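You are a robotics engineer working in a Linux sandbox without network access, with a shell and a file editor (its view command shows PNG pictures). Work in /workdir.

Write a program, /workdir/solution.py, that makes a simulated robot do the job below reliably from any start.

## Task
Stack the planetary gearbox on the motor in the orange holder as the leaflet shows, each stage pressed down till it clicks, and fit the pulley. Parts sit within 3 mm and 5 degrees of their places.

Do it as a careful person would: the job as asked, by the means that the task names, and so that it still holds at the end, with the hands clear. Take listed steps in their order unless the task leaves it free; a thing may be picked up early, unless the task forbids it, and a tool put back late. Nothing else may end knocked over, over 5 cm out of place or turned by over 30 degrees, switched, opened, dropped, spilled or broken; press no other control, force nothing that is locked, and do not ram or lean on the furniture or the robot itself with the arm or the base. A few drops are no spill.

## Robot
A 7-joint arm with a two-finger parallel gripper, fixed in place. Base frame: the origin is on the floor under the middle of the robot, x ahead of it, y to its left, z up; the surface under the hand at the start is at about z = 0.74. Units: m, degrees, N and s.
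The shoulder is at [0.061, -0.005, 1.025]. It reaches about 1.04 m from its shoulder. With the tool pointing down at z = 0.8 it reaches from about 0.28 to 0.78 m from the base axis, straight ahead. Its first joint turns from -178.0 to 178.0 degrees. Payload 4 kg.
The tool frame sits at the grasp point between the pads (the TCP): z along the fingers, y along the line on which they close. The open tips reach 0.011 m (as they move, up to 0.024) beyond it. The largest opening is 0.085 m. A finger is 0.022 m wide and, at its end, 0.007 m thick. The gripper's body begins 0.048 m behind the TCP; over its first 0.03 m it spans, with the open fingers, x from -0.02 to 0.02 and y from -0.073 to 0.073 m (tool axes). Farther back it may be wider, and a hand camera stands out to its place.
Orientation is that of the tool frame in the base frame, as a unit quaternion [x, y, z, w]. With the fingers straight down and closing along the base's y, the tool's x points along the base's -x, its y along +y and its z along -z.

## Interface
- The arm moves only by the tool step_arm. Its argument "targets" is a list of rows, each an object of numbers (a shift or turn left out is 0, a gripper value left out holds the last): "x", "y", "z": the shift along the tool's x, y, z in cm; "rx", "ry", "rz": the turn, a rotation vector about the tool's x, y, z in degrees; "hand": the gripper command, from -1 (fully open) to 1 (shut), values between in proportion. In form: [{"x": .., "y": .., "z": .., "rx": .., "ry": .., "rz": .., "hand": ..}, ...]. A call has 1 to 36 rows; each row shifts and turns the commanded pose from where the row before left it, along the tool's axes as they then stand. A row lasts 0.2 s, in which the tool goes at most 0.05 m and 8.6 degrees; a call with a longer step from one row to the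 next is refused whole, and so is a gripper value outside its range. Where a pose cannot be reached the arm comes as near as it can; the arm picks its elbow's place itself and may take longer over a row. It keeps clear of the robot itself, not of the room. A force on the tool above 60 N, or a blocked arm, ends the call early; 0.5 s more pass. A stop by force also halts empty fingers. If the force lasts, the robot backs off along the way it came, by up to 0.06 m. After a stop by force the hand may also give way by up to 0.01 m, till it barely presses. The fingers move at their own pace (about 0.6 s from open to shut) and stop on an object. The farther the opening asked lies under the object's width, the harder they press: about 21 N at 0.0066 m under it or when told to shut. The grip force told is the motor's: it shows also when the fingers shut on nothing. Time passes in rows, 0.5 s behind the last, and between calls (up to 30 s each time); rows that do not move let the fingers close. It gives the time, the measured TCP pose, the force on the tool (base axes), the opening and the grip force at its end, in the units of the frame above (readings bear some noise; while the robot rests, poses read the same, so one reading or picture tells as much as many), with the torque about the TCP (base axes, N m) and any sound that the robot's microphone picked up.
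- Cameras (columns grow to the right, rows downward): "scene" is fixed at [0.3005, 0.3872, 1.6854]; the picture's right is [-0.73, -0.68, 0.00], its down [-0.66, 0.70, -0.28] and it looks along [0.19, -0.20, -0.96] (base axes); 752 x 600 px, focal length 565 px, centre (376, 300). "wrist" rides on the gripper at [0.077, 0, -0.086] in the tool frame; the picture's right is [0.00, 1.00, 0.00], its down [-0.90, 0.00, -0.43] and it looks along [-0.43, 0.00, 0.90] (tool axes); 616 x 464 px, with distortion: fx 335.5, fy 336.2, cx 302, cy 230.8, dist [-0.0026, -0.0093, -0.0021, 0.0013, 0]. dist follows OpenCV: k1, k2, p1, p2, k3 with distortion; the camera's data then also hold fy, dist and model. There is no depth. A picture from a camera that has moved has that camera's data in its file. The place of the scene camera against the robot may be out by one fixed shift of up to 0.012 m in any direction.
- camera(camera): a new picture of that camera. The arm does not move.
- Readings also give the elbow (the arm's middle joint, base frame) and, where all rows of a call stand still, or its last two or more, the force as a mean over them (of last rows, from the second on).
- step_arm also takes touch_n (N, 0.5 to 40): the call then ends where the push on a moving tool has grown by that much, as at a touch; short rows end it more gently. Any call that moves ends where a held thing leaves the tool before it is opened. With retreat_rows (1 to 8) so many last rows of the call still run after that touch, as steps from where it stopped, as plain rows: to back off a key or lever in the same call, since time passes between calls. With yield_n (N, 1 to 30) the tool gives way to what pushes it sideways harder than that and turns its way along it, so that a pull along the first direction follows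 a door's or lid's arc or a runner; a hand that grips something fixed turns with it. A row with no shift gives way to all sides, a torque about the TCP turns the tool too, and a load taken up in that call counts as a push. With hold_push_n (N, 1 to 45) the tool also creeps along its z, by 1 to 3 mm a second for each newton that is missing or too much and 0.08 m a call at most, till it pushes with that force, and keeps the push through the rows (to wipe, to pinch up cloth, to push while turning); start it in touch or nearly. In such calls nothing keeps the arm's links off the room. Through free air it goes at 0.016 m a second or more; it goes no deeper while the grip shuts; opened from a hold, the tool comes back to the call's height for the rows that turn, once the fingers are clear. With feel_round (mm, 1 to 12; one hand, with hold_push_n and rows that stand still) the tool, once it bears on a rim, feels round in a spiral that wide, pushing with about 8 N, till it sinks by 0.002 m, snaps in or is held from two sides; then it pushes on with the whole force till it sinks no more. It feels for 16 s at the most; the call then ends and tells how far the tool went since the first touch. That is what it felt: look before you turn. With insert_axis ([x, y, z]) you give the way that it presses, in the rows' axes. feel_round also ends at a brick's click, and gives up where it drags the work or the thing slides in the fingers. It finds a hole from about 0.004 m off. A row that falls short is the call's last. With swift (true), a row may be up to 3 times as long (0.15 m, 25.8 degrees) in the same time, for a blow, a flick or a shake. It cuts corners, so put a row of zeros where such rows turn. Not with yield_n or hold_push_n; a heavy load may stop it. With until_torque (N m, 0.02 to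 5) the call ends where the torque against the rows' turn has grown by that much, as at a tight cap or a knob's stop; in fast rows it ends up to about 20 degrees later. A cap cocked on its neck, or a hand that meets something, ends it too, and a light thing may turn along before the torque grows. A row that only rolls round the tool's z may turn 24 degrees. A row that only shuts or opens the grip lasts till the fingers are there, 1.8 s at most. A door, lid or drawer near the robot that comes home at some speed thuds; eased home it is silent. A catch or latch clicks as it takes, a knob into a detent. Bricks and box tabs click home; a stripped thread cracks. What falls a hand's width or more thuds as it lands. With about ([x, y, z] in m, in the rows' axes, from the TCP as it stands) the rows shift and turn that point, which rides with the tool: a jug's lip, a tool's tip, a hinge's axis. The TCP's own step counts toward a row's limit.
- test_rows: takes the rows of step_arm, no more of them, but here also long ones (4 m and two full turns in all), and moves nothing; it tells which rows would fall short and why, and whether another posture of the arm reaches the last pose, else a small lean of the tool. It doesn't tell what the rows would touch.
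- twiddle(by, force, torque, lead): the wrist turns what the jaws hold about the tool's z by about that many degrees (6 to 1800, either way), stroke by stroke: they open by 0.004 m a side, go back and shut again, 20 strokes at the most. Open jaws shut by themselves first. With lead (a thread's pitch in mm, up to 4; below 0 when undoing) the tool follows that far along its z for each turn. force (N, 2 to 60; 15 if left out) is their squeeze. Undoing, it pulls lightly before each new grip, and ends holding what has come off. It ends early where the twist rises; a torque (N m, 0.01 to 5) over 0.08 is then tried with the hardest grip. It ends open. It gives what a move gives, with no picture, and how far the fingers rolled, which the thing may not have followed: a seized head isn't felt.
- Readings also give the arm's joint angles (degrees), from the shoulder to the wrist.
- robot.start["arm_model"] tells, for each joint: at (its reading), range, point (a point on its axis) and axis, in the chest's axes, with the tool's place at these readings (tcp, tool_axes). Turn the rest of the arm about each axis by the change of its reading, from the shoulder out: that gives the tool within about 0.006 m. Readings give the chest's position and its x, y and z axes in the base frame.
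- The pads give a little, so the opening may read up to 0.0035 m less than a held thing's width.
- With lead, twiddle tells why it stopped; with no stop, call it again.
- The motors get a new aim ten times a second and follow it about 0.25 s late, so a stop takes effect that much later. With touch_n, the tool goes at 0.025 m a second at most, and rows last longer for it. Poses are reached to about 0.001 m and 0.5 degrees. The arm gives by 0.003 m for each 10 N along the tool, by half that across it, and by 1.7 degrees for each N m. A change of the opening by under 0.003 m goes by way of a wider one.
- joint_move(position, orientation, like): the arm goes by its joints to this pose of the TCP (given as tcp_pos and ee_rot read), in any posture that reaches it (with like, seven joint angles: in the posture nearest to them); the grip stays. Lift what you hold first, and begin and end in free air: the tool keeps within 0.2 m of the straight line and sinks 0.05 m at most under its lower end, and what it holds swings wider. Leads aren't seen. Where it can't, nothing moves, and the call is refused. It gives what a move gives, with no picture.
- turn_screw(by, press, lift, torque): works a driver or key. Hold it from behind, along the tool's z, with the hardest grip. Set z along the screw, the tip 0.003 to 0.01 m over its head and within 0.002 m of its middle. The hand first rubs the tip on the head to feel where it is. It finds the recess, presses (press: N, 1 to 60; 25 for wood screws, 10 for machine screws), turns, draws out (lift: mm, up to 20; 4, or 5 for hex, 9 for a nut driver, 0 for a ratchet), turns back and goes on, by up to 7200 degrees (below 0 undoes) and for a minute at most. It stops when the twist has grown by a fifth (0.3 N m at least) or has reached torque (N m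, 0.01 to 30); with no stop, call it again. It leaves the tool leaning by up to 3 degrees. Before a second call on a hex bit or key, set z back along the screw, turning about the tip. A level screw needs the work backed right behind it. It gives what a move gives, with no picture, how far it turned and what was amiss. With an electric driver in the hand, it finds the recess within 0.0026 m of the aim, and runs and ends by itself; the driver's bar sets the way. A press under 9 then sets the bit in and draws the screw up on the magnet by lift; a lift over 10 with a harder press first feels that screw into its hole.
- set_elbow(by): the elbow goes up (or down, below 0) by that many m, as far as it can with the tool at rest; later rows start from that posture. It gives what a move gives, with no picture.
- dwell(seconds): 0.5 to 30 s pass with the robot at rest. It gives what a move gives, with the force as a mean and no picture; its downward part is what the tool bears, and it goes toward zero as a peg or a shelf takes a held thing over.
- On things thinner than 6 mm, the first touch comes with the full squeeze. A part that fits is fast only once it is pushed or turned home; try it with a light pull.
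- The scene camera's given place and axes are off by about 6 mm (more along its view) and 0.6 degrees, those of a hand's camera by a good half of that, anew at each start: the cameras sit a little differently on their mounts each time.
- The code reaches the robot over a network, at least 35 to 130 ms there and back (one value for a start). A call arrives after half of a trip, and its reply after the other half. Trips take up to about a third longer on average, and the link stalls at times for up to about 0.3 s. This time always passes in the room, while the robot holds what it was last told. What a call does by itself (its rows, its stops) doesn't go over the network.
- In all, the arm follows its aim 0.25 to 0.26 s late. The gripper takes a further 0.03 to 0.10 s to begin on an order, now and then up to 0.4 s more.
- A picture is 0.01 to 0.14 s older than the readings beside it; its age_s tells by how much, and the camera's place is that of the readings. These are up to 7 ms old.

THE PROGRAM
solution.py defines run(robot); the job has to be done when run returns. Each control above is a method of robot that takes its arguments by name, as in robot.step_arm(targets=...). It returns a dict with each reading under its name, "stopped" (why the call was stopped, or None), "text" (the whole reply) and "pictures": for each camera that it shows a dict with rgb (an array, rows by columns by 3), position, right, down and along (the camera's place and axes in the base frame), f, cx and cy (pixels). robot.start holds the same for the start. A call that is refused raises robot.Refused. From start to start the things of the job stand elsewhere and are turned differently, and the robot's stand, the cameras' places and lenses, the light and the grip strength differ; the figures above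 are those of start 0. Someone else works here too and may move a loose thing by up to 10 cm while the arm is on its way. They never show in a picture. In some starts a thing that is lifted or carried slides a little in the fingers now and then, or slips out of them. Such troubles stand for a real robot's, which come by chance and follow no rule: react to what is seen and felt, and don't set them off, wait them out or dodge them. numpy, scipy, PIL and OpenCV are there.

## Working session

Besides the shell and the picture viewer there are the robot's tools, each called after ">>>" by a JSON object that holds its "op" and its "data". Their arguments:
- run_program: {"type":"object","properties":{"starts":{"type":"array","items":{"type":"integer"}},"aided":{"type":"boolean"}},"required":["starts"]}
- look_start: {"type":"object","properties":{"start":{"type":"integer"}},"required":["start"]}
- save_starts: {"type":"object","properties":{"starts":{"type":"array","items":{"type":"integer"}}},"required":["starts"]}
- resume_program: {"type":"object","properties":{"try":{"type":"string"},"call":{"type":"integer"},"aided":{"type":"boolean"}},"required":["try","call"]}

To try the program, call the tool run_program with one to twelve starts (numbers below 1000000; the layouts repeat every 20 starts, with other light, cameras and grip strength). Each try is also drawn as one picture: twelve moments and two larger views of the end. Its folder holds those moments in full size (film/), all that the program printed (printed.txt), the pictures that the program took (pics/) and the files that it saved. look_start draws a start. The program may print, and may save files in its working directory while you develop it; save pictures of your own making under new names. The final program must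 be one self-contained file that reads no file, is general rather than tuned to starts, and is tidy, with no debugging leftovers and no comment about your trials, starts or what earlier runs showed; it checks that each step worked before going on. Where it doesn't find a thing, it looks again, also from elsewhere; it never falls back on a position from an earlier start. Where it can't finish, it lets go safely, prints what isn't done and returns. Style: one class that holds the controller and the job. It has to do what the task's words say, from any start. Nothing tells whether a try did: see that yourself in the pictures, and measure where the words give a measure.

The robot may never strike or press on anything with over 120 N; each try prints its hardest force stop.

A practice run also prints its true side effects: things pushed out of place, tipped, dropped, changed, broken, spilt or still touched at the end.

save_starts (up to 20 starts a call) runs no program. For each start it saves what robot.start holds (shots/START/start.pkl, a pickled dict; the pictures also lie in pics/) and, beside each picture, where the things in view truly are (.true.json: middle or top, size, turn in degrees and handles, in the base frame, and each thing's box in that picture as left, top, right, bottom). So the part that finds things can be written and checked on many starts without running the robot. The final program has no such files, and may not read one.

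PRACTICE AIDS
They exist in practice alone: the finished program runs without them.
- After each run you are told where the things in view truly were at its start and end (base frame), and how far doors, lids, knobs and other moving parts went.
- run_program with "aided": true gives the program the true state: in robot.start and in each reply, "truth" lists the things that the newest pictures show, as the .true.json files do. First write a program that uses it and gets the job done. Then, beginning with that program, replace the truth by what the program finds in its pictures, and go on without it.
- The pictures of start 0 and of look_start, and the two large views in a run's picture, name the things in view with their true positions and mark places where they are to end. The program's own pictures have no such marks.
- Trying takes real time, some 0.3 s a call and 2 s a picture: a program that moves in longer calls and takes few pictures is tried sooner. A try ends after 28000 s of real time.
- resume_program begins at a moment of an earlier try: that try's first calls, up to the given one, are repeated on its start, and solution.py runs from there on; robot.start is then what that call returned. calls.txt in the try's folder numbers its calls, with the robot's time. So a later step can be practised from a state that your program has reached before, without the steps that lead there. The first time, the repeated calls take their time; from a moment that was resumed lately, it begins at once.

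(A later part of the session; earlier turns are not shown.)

View /workdir/w/m0.png

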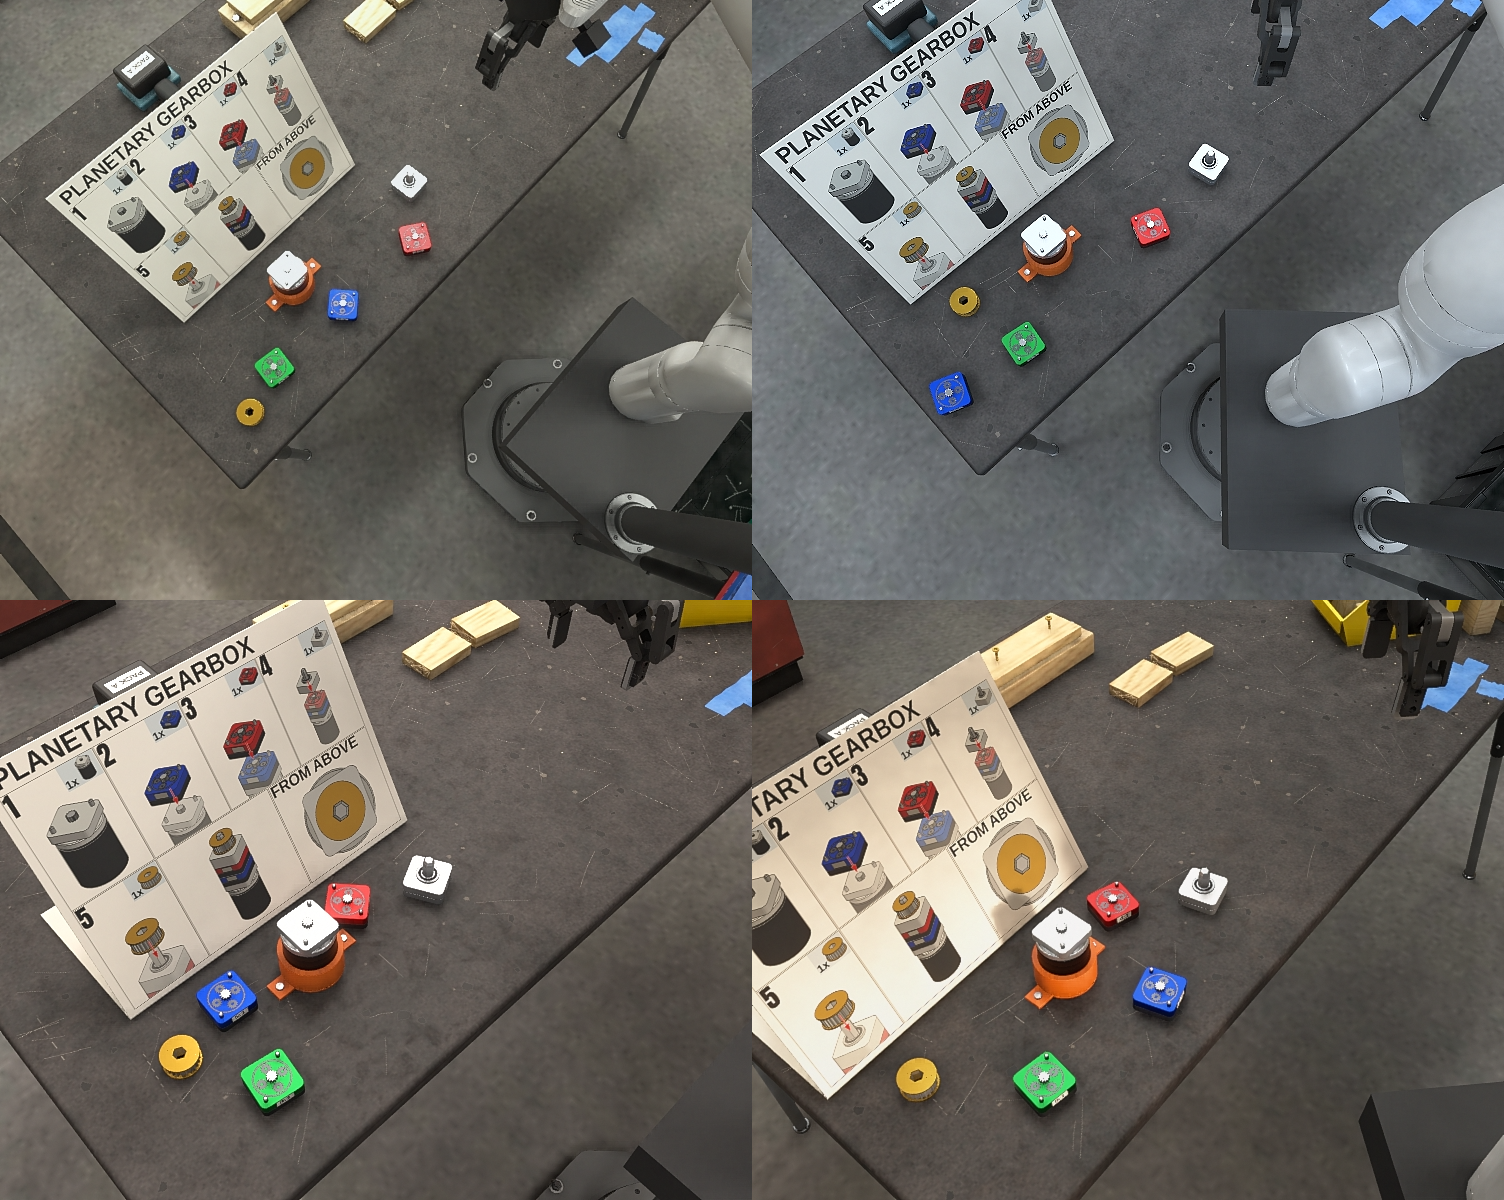

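View /workdir/w/m1.png

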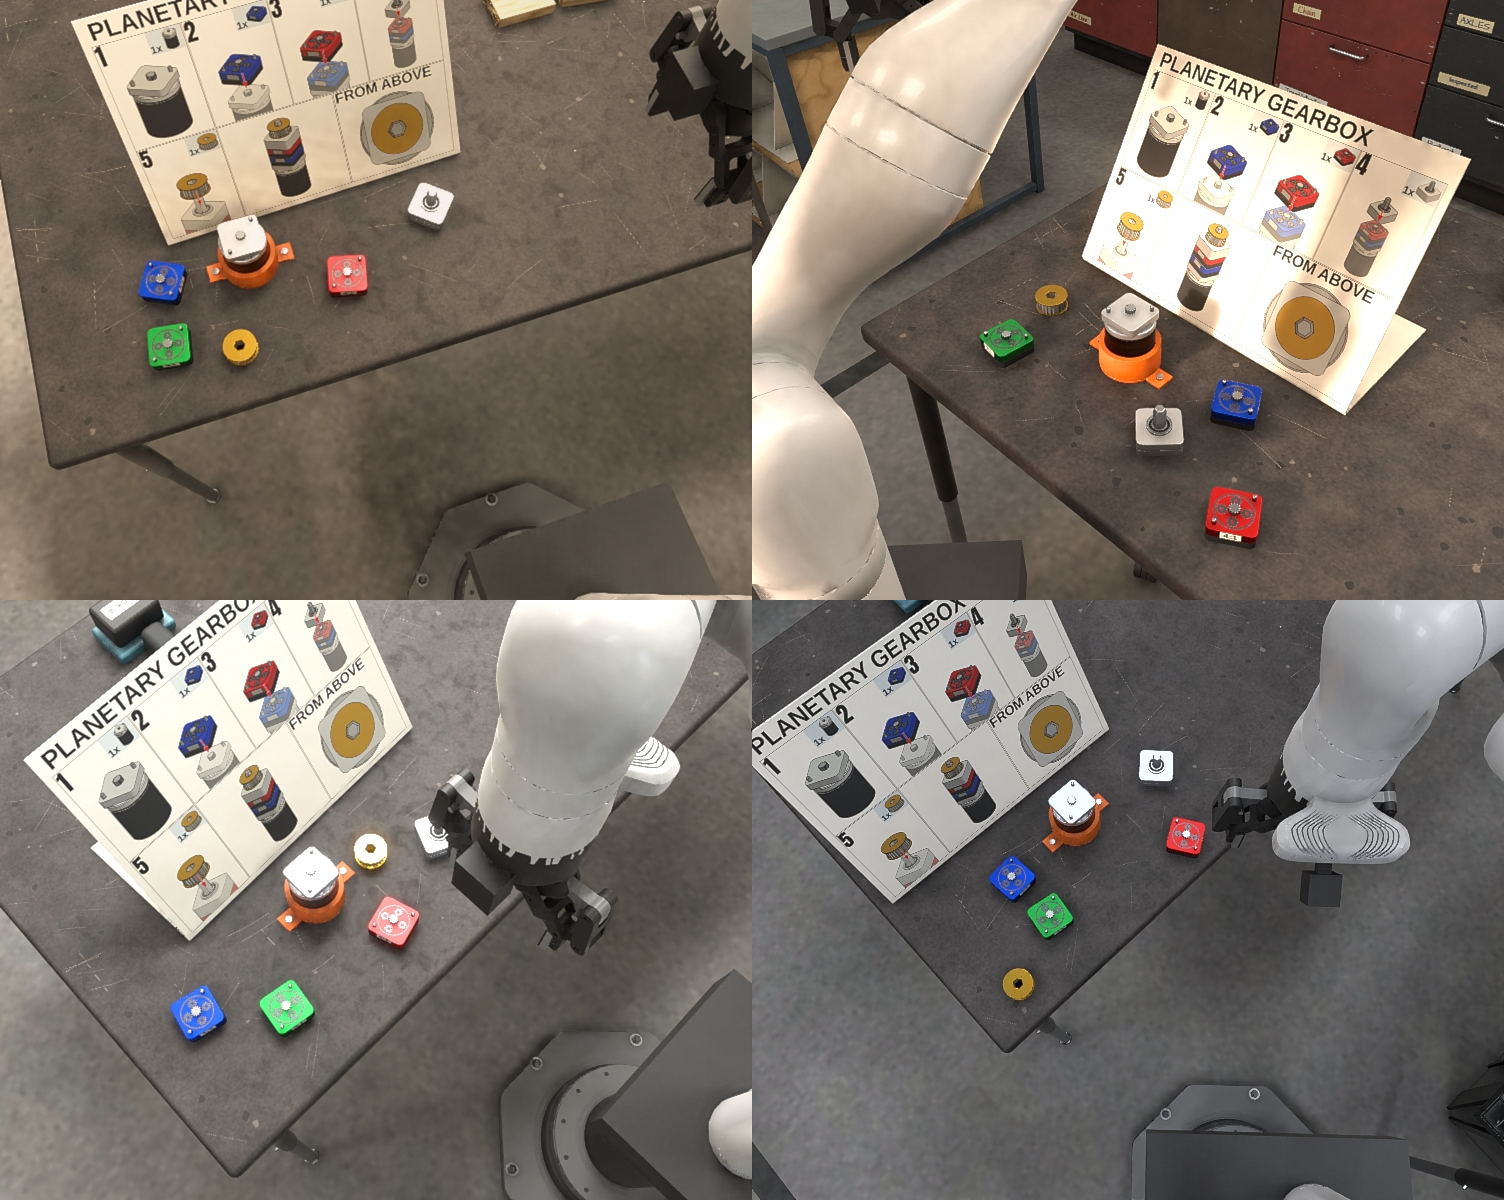

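View /workdir/w/m2.png

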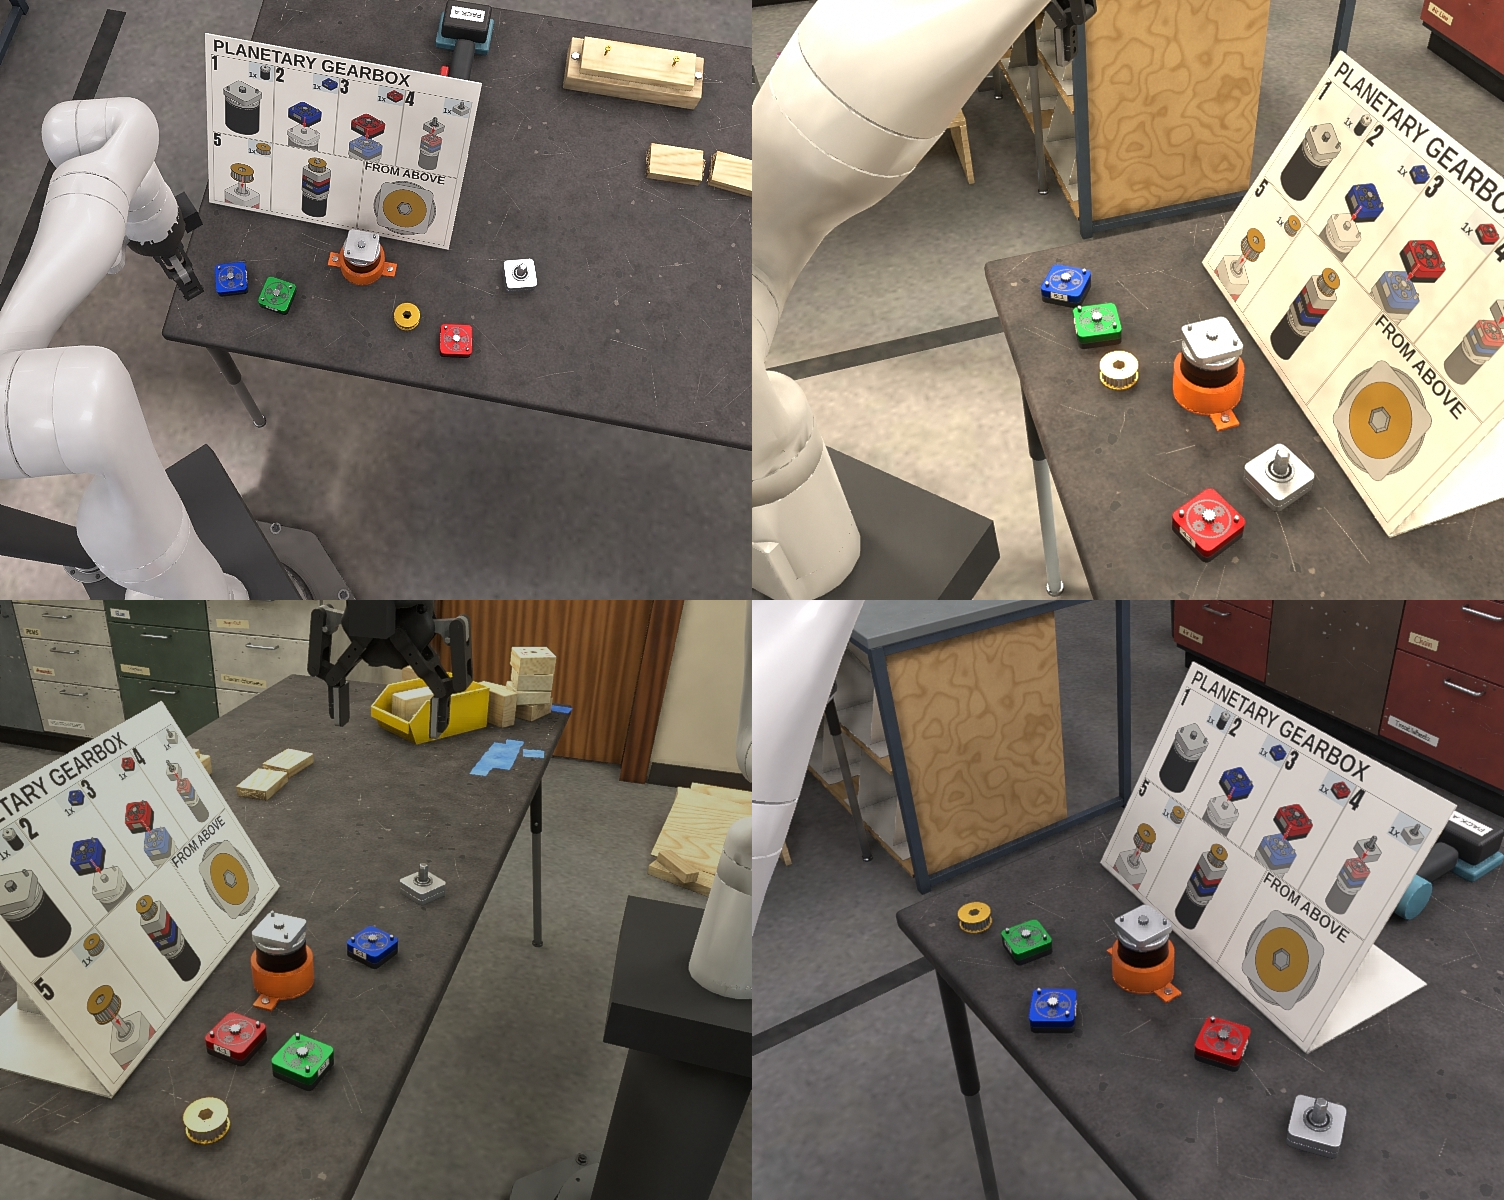

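View /workdir/w/m3.png

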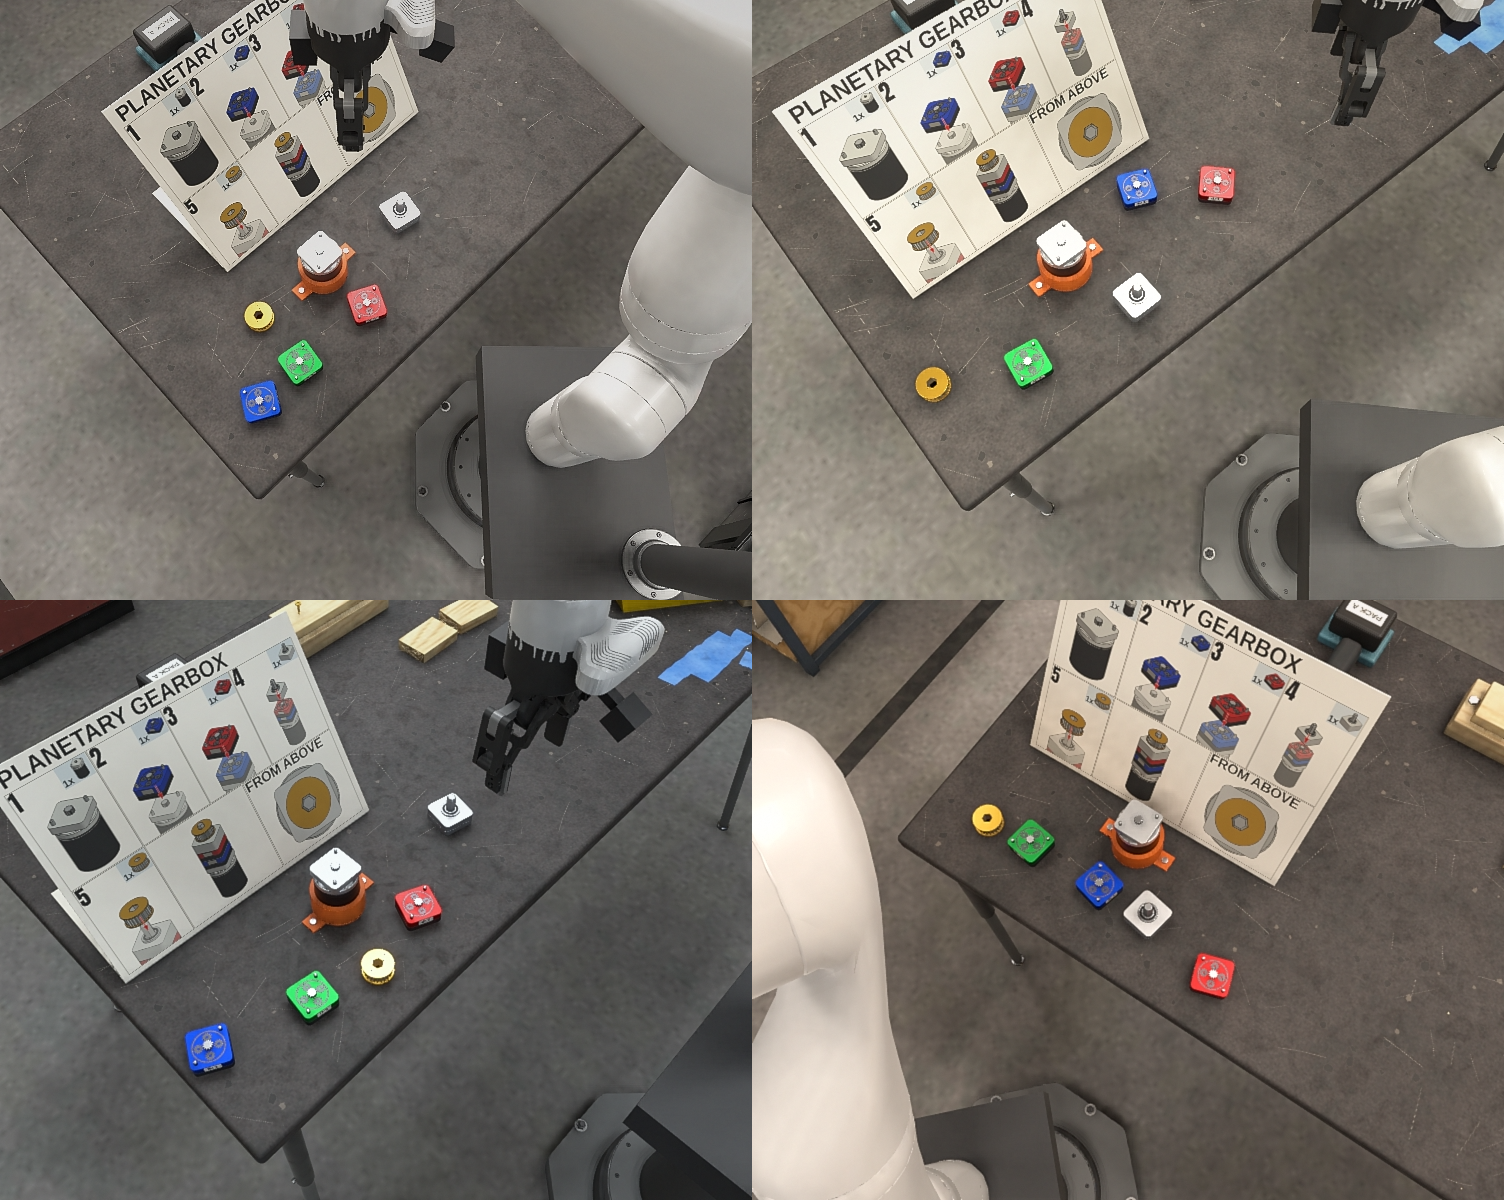

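View /workdir/w/m4.png

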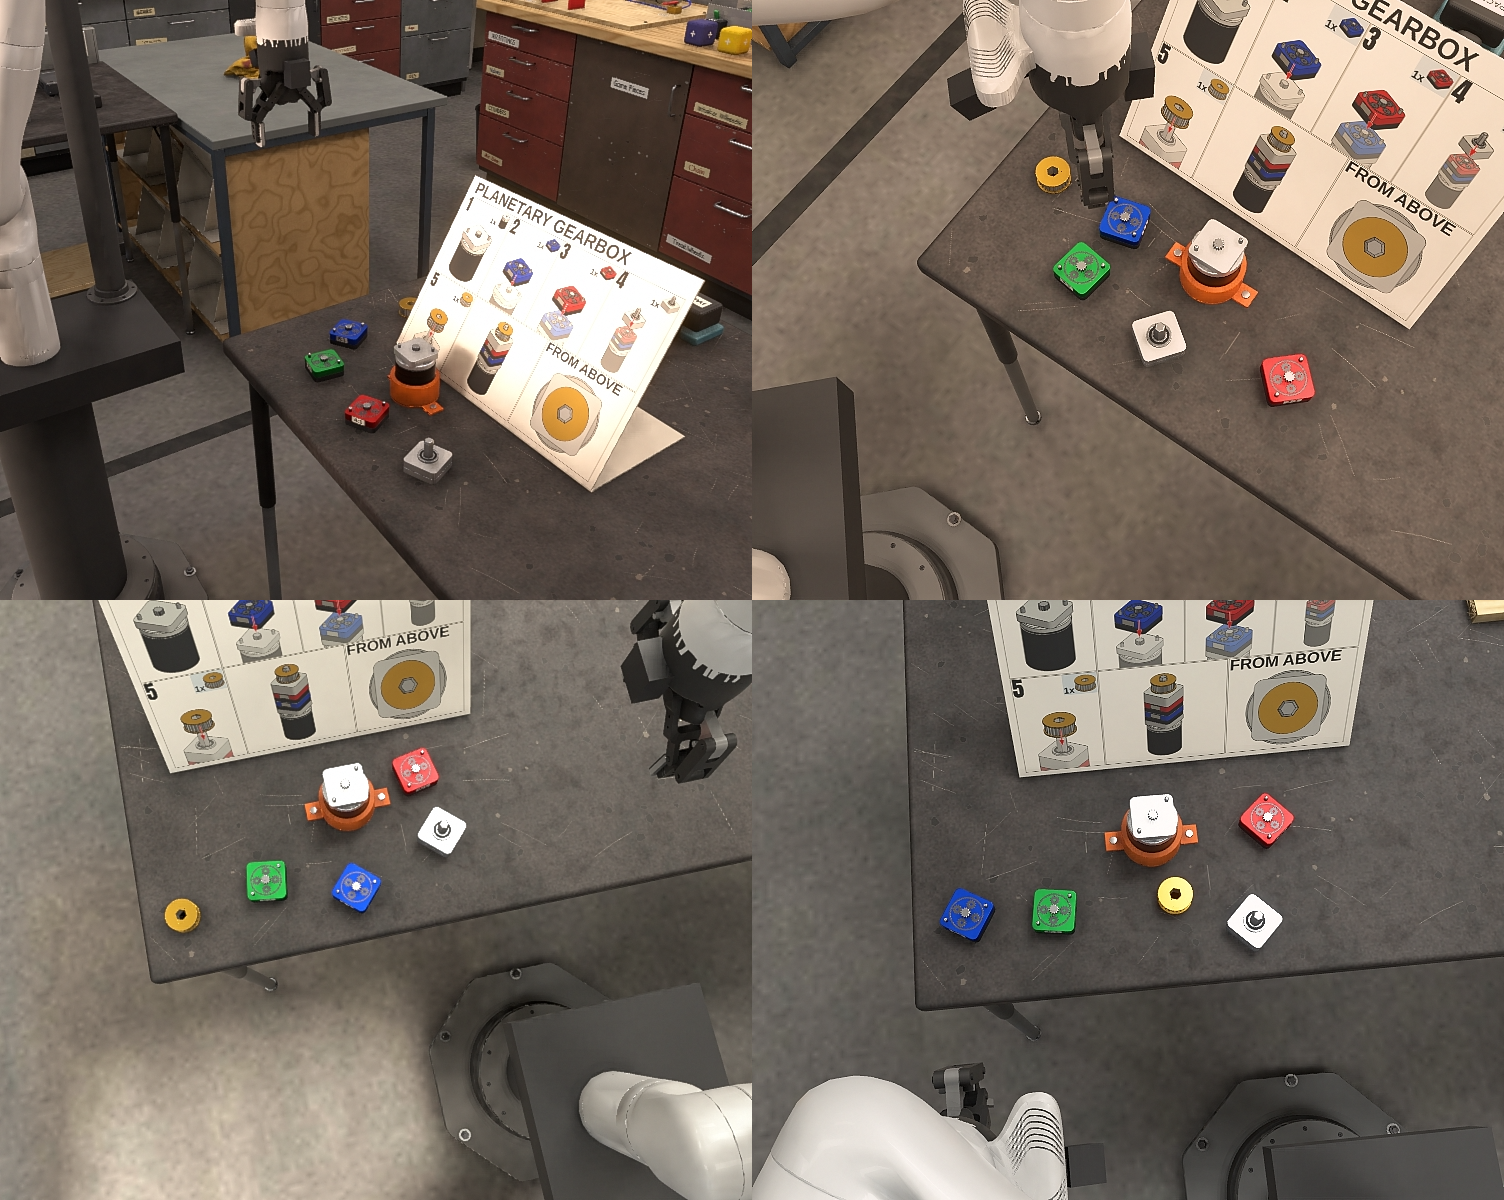

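>>> {"op": "look_start", "data": {"start": 9}}

```text
t: 0.0
tcp_pos: [0.4413, -0.0238, 1.0737]
ee_rot: [0.001, 1.0, 0.0, 0.001]
force: [-0.1, -0.2, -0.8]
wrist_torque: [0.04, 0.0, -0.02]
width: 0.0854
finger_force: 0.0
joint angles: [120.5, -41.6, 78.0, 91.9, 40.8, 96.4, 139.1]
elbow: [0.2085, -0.2317, 1.3424]
chest position: [0.0001, 0.0, 1.0249]
chest axes: [[1.0, -0.0002, 0.0], [0.0002, 1.0, 0.0], [0.0, 0.0, 1.0]]
pictures: runs/002_start9/pics/000_scene.png, runs/002_start9/pics/000_wrist.png
```

```bash
cd /workdir && cat > w/b.py <<'E'
import pickle, json, numpy as np, cv2
ims=[cv2.resize(pickle.load(open(f'shots/{s}/start.pkl','rb'))['pictures']['wrist']['rgb'],(385,290),interpolation=cv2.INTER_AREA)[:,:,::-1] for s in range(20)]
cv2.imwrite('w/mw.png',np.vstack([np.hstack(ims[i*4:i*4+4]) for i in range(5)]))
for s in range(20):
    d=pickle.load(open(f'shots/{s}/start.pkl','rb'))
    w=d['pictures']['wrist']
    print(s,d['tcp_pos'],d['ee_rot'],d['joint angles'],w['position'],w['f'],w['cx'],w['cy'],w['dist'],d['pictures']['scene']['f'], d['chest position'])
E
python3 w/b.py
```

```text
0 [0.5141, -0.1097, 1.0702] [0.0, 1.0, 0.0, 0.0] [6.2, 22.8, 31.2, 75.9, -11.6, 84.4, -155.9] [ 0.4362 -0.11    1.1556] 335.5 302.0 230.8 [-0.0026 -0.0093 -0.0021  0.0013  0.    ] 564.8 [-0.0002, -0.0, 1.0248]
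1 [0.1737, -0.3339, 1.0992] [0.0, 1.0, 0.0, 0.0] [-71.4, 5.5, 0.0, 90.9, 0.0, 83.6, -108.6] [ 0.0979 -0.3337  1.1847] 335.5 302.0 230.8 [-0.0026 -0.0093 -0.0021  0.0013  0.    ] 620.0 [0.0001, -0.0001, 1.0248]
2 [-0.0874, -0.4515, 1.0153] [0.0, 1.0, 0.0, 0.0] [-107.9, 24.1, 0.5, 81.4, -0.2, 74.5, -71.5] [-0.1648 -0.451   1.1008] 335.5 302.0 230.8 [-0.0026 -0.0093 -0.0021  0.0013  0.    ] 824.2 [-0.0001, -0.0001, 1.0247]
3 [0.1686, -0.3363, 1.1142] [0.0, 1.0, 0.0, 0.0] [-71.3, 5.4, 1.1, 88.3, -0.1, 86.3, -107.6] [ 0.0922 -0.3368  1.2   ] 335.5 302.0 230.8 [-0.0026 -0.0093 -0.0021  0.0013  0.    ] 824.2 [-0.0, 0.0001, 1.0247]
4 [-0.072, -0.3695, 1.1147] [0.0, 1.0, 0.0, 0.0] [-108.2, 10.6, 2.1, 81.9, -0.4, 87.5, -69.7] [-0.1482 -0.37    1.2006] 335.5 302.0 230.8 [-0.0026 -0.0093 -0.0021  0.0013  0.    ] 747.5 [-0.0002, 0.0001, 1.0248]
5 [0.5047, -0.0189, 1.0764] [0.001, 1.0, 0.0, 0.001] [131.4, -43.7, 87.4, 80.3, 44.3, 98.7, 143.5] [ 0.4281 -0.0179  1.1605] 335.5 302.0 230.8 [-0.0026 -0.0093 -0.0021  0.0013  0.    ] 786.0 [-0.0001, -0.0002, 1.025]
6 [0.1837, -0.3286, 1.1151] [0.0, 1.0, 0.0, 0.0] [-68.1, 5.0, 1.6, 88.6, -0.1, 86.4, -110.2] [ 0.108  -0.3281  1.2004] 335.5 302.0 230.8 [-0.0026 -0.0093 -0.0021  0.0013  0.    ] 780.3 [0.0001, -0.0001, 1.0247]
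7 [0.4544, 0.1053, 1.0903] [0.0, 1.0, 0.0, 0.0] [-29.5, 26.7, -70.5, 81.7, 25.0, 88.8, 140.6] [0.3767 0.1052 1.1761] 335.5 302.0 230.8 [-0.0026 -0.0093 -0.0021  0.0013  0.    ] 659.6 [0.0001, 0.0001, 1.0248]
8 [0.2635, 0.3707, 1.0152] [0.0, 1.0, 0.0, 0.0] [60.9, 17.3, -0.2, 91.6, 0.0, 71.1, 118.9] [0.1876 0.3702 1.1008] 335.5 302.0 230.8 [-0.0026 -0.0093 -0.0021  0.0013  0.    ] 824.2 [0.0001, -0.0001, 1.0248]
9 [0.4413, -0.0238, 1.0737] [0.001, 1.0, 0.0, 0.001] [120.5, -41.6, 78.0, 91.9, 40.8, 96.4, 139.1] [ 0.3642 -0.0232  1.1591] 335.5 302.0 230.8 [-0.0026 -0.0093 -0.0021  0.0013  0.    ] 824.2 [0.0001, 0.0, 1.0249]
10 [0.2608, -0.3788, 1.0853] [0.0, 1.0, 0.0, 0.0] [-62.2, 16.0, 0.1, 80.3, 0.0, 83.7, -117.7] [ 0.1833 -0.3791  1.1712] 335.5 302.0 230.8 [-0.0026 -0.0093 -0.0021  0.0013  0.    ] 737.8 [0.0, 0.0, 1.0249]
11 [0.457, 0.0512, 1.1143] [0.0, 1.0, 0.0, 0.0] [-40.6, 33.0, -86.1, 79.0, 33.2, 97.1, 139.8] [0.3805 0.0515 1.1999] 335.5 302.0 230.8 [-0.0026 -0.0093 -0.0021  0.0013  0.    ] 824.2 [-0.0, -0.0001, 1.0248]
12 [0.3452, -0.3035, 1.0874] [0.0, 1.0, 0.0, 0.0] [-46.7, 14.3, 0.3, 82.1, -0.1, 83.5, -133.0] [ 0.2694 -0.3033  1.1733] 335.5 302.0 230.8 [-0.0026 -0.0093 -0.0021  0.0013  0.    ] 640.6 [-0.0001, -0.0001, 1.0248]
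13 [0.205, -0.4025, 1.0351] [0.0, 1.0, 0.0, 0.0] [-69.0, 17.1, 1.8, 88.0, -0.6, 74.8, -109.1] [ 0.129  -0.4026  1.1206] 335.5 302.0 230.8 [-0.0026 -0.0093 -0.0021  0.0013  0.    ] 698.8 [-0.0001, -0.0001, 1.0249]
14 [0.4336, 0.153, 1.0603] [0.0, 1.0, 0.0, 0.0] [-19.8, 23.3, -61.4, 87.3, 20.6, 81.6, 137.4] [0.3576 0.1529 1.1457] 335.5 302.0 230.8 [-0.0026 -0.0093 -0.0021  0.0013  0.    ] 737.8 [0.0, 0.0, 1.0247]
15 [0.4747, 0.0643, 1.0216] [0.001, 1.0, 0.0, 0.001] [-29.0, 25.9, -56.2, 90.1, 22.0, 75.8, 149.9] [0.3985 0.0644 1.1072] 335.5 302.0 230.8 [-0.0026 -0.0093 -0.0021  0.0013  0.    ] 661.9 [-0.0001, -0.0002, 1.0249]
16 [0.1945, 0.4166, 1.0706] [0.0, 1.0, 0.0, 0.0] [71.2, 17.6, -1.0, 80.8, 0.3, 81.6, 107.7] [0.1188 0.4171 1.1565] 335.5 302.0 230.8 [-0.0026 -0.0093 -0.0021  0.0013  0.    ] 824.2 [0.0, -0.0001, 1.0247]
17 [0.4665, 0.2787, 1.0224] [0.0, 1.0, 0.0, 0.0] [24.3, 27.4, -16.3, 76.1, 7.6, 77.5, 139.5] [0.389  0.2785 1.1083] 335.5 302.0 230.8 [-0.0026 -0.0093 -0.0021  0.0013  0.    ] 824.2 [-0.0002, -0.0001, 1.0248]
18 [0.0397, -0.3743, 1.0743] [0.0, 1.0, 0.0, 0.0] [-91.9, 8.9, 1.7, 91.5, -0.3, 79.6, -86.4] [-0.0378 -0.3731  1.16  ] 335.5 302.0 230.8 [-0.0026 -0.0093 -0.0021  0.0013  0.    ] 710.8 [-0.0001, -0.0, 1.0249]
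19 [0.4329, -0.1557, 1.0636] [0.0, 1.0, 0.0, 0.0] [-4.6, 13.3, 23.6, 88.8, -5.4, 79.0, -151.4] [ 0.3549 -0.1558  1.1494] 335.5 302.0 230.8 [-0.0026 -0.0093 -0.0021  0.0013  0.    ] 824.2 [0.0002, 0.0, 1.0247]
```

View /workdir/w/mw.png

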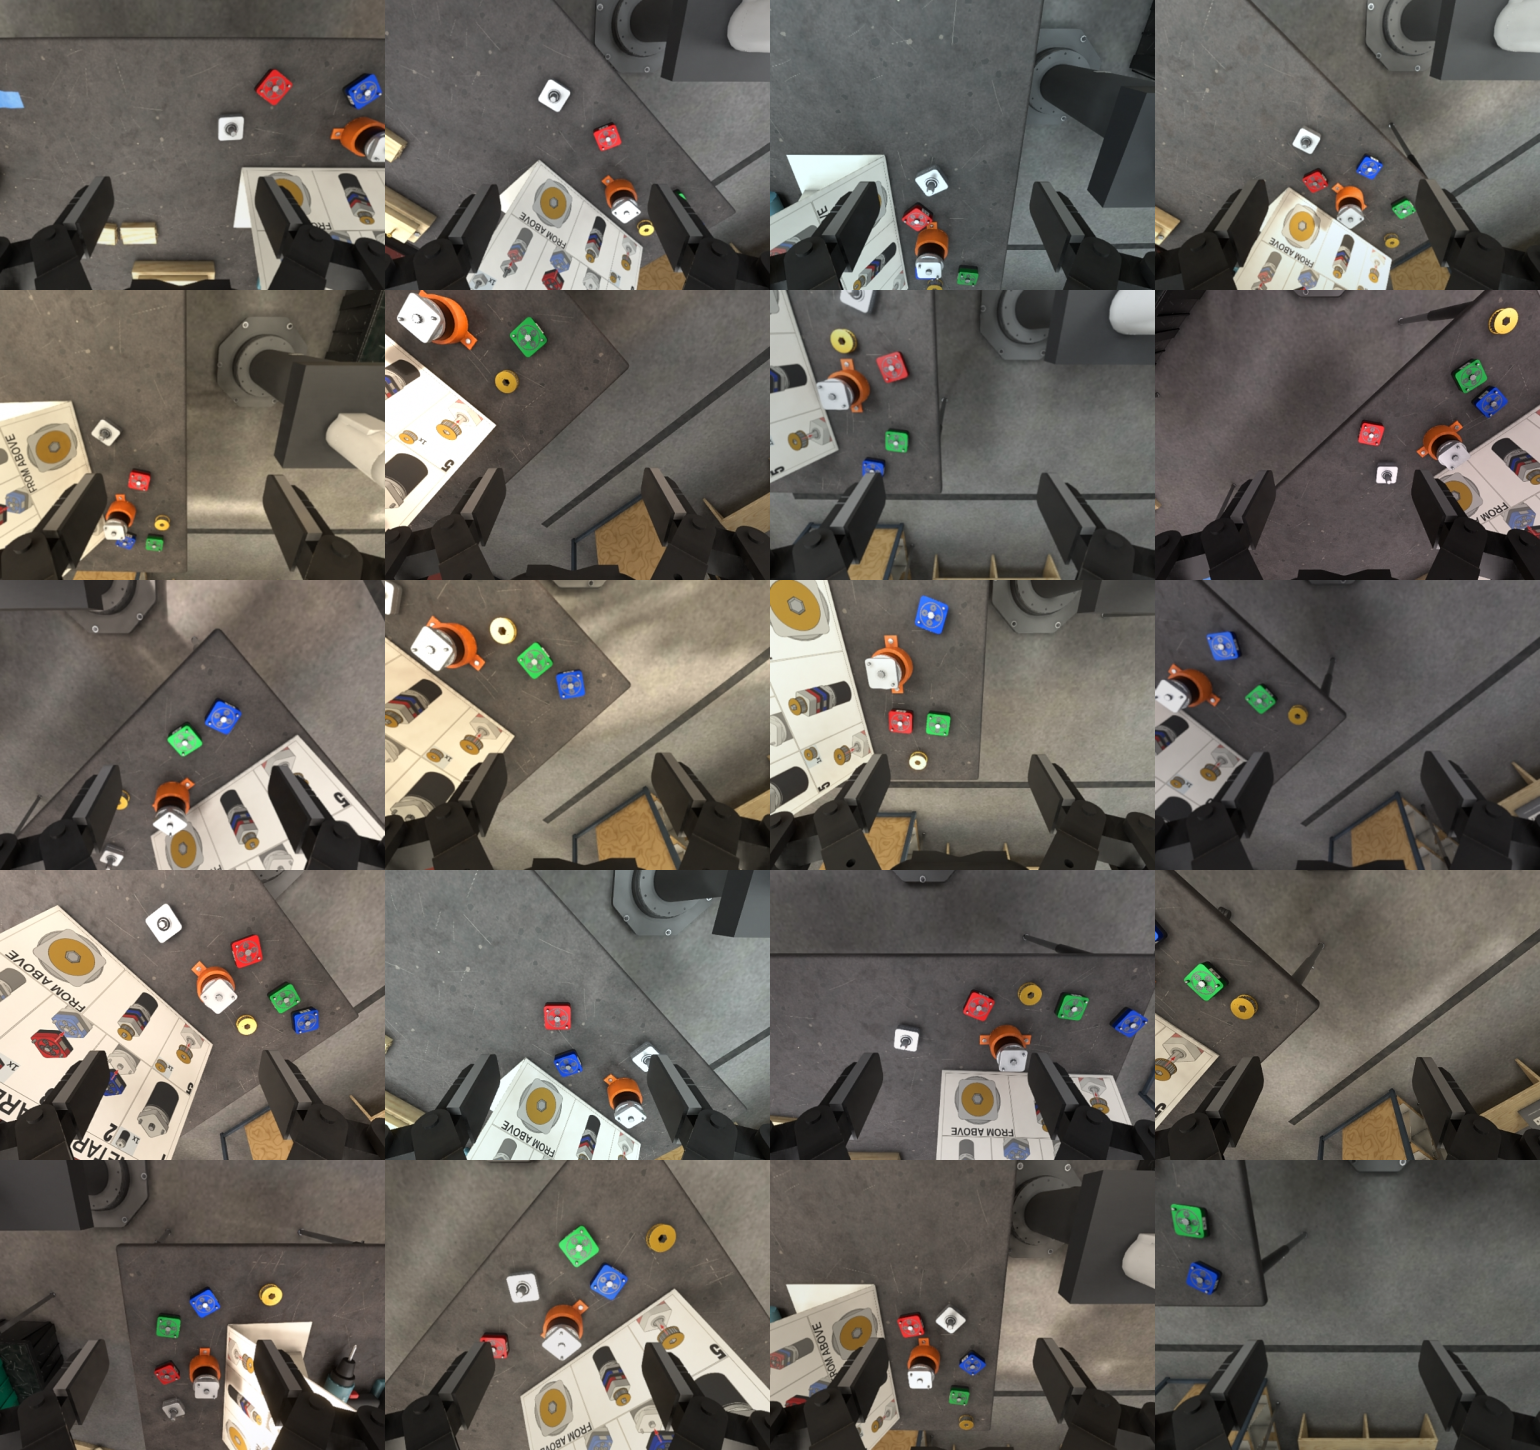

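View /workdir/runs/002_start9/pics/000_scene.png

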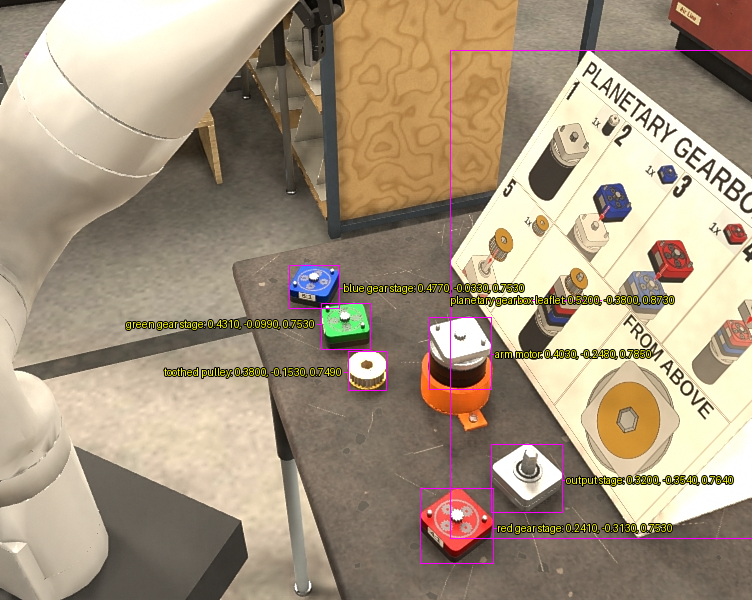

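```bash
cd /workdir && cat > w/c.py <<'E'
import pickle, json, numpy as np, cv2
im=pickle.load(open(f'shots/2/start.pkl','rb'))['pictures']['scene']['rgb'][:,:,::-1]
cv2.imwrite('w/z.png',cv2.resize(im[20:540,0:470],None,fx=3,fy=3,interpolation=cv2.INTER_CUBIC))
E
python3 w/c.py
```

```text
(no output)
```

View /workdir/w/z.png

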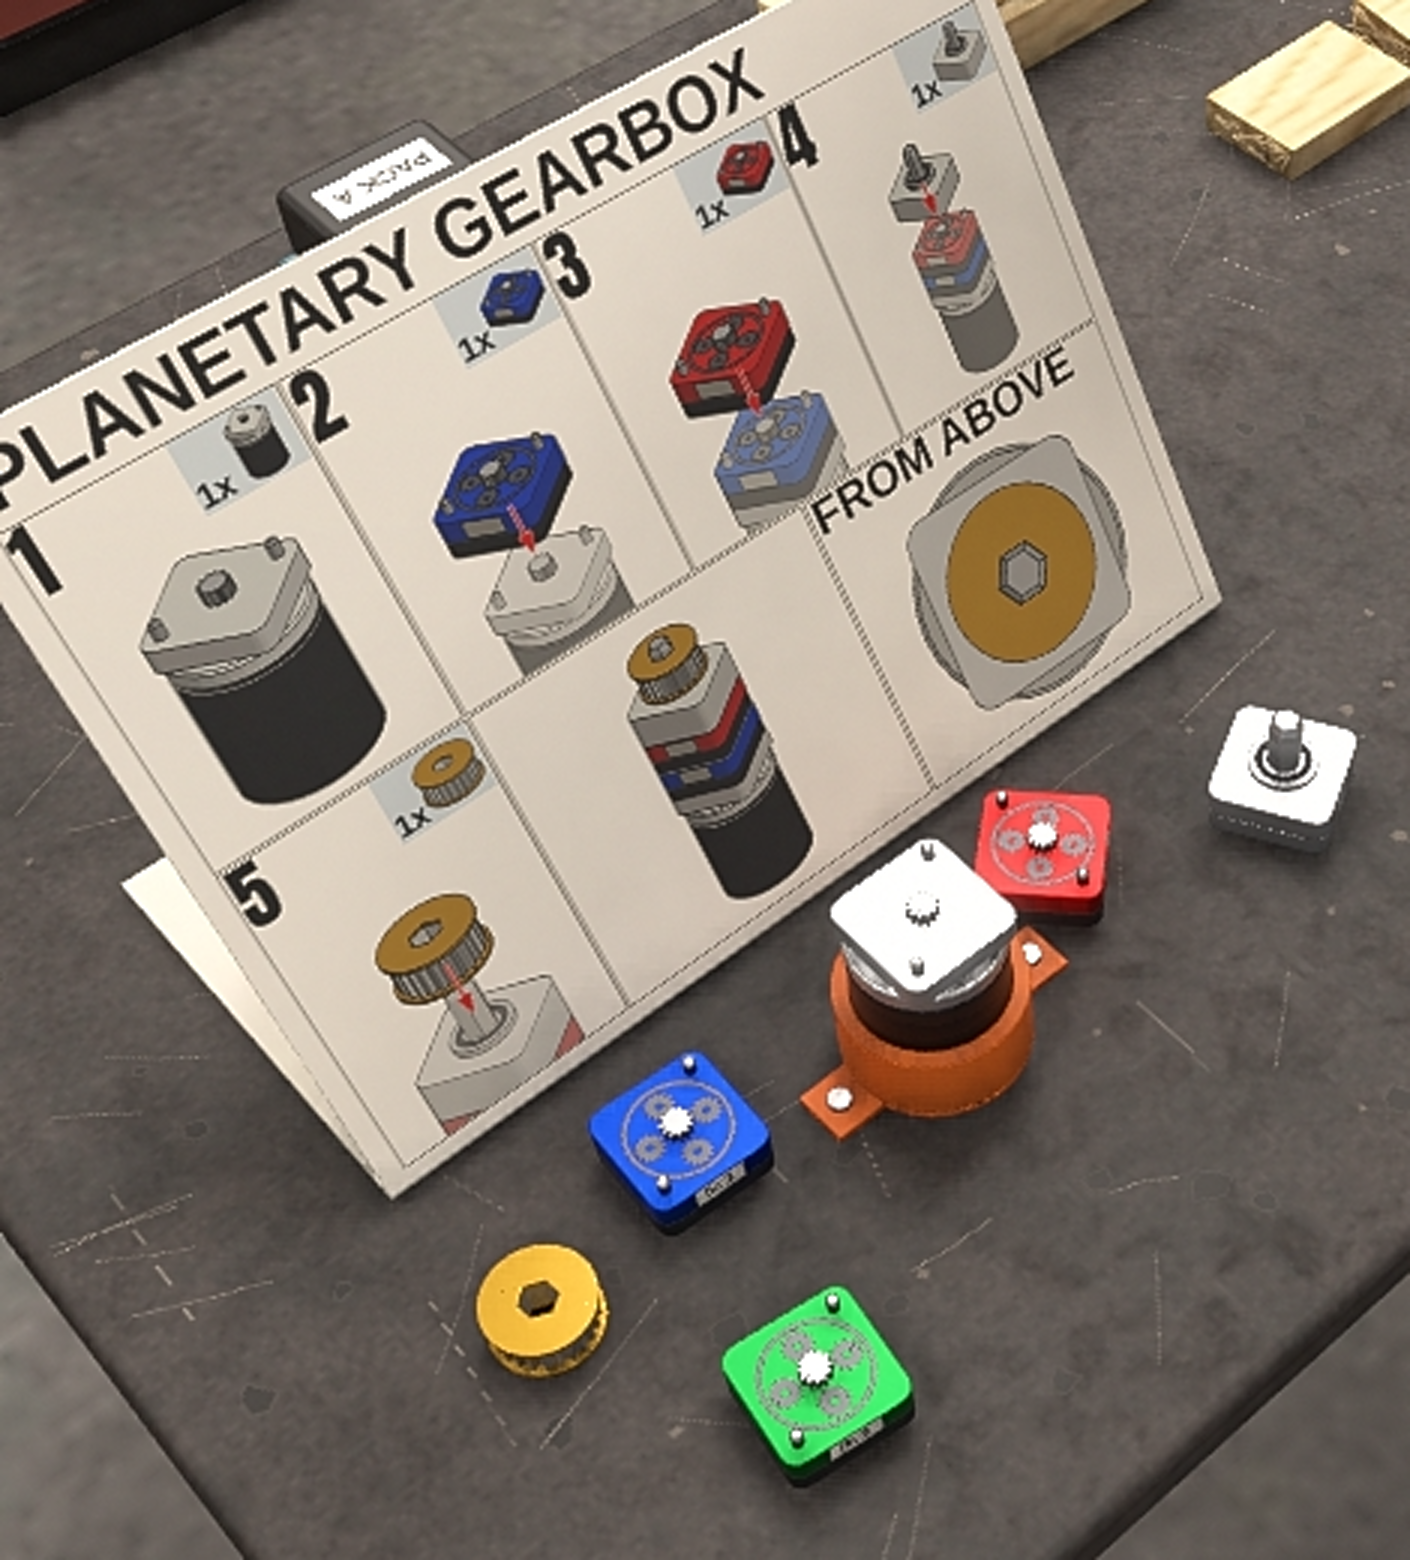

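```bash
cd /workdir && cat > w/base.py <<'E'
import numpy as np, pickle, time, os
from scipy.spatial.transform import Rotation as Rot

def down(yaw):
    """tool pointing down; yaw = direction (deg) of the tool's +x (camera side)"""
    a=np.radians(yaw); x=np.array([np.cos(a),np.sin(a),0]); z=np.array([0,0,-1.])
    return np.column_stack([x,np.cross(z,x),z])
class B:
    def __init__(s,robot):
        s.r=robot; s.last=robot.start; s.log=[]; s.truth={}
        s.take(robot.start)
    def take(s,r):
        s.last=r
        if 'tcp_pos' in r:
            s.p=np.array(r['tcp_pos']); s.R=Rot.from_quat(r['ee_rot']).as_matrix()
        t=r.get('truth')
        if t:
            if isinstance(t,dict): t=t.get('things',t)
            try:
                for x in t: s.truth[x['name']]=x
            except Exception as e: print('truth?',t)
        return r
    def rows(s,p,R,step=0.04,ang=8,hand=None):
        rv=Rot.from_matrix(s.R.T@R).as_rotvec()
        n=int(max(1,np.ceil(np.linalg.norm(p-s.p)/step),np.ceil(np.degrees(np.linalg.norm(rv))/ang)))
        out=[];Rc=s.R
        for i in range(n):
            d=Rc.T@(p-s.p)/n*100; r=np.degrees(rv)/n
            row=dict(x=d[0],y=d[1],z=d[2],rx=r[0],ry=r[1],rz=r[2])
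            if hand is not None: row['hand']=hand
            out.append({k:float(v) for k,v in row.items()}); Rc=Rc@Rot.from_rotvec(rv/n).as_matrix()
        return out
    def go(s,p,R,step=0.04,ang=8,hand=None,**kw):
        p=np.array(p,float)
        rows=s.rows(p,R,step,ang,hand)
        for i in range(0,len(rows),36):
            t=time.time()
            r=s.take(s.r.step_arm(targets=rows[i:i+36],**kw))
        print('go',np.round(p,4),'err mm',np.round((s.p-p)*1000,2),'rot',np.round(Rot.from_matrix(s.R@R.T).as_rotvec(degrees=True),2),r['stopped'],r['joint angles'],'t',r['t'],list(r.get('pictures',{})),'F',r['force'],'w',r['width'])
        return r
    def snap(s,tag,cam='wrist'):
        r=s.take(s.r.camera(camera=cam))
        s.log.append((tag,r)); return r
    def save(s,name='log.pkl'):
        pickle.dump(s.log,open(name,'wb'))
E
cat w/base.py > solution.py; cat >> solution.py <<'E'
def run(robot):
    b=B(robot)
    print(os.getcwd(), os.listdir('.'))
    print(robot.start['truth'])
    print([a for a in dir(robot)])
    m=np.array(b.truth['arm motor']['centre'])
    def view(c,yaw,z,back=0.0,tag=''):
        R=down(yaw); p=np.array([c[0],c[1],z])-R[:,0]*back
        r=b.go(p,R); r=b.snap(tag); return r
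    r=view(m,180,1.06,0,'m'); print(r['text']); print(r.keys())
    r=b.go(b.p,down(180)); print(r['text'])
    for yaw in (180,135,90,45,0):
        view(m,yaw,0.96,0,'m')
        view(m,yaw,0.88,0,'m')
        view(m,yaw,0.88,0.04,'m')
    for n in ('blue gear stage','toothed pulley','red gear stage','output stage'):
        c=b.truth[n]['centre']
        b.go([b.p[0],b.p[1],0.96],b.R)
        for yaw in (90,135):
            view(c,yaw,0.96,0,n)
            view(c,yaw,0.86,0.0,n)
            view(c,yaw,0.86,0.03,n)
    b.snap('scene','scene')
    b.save()
E
```

```text
(no output)
```

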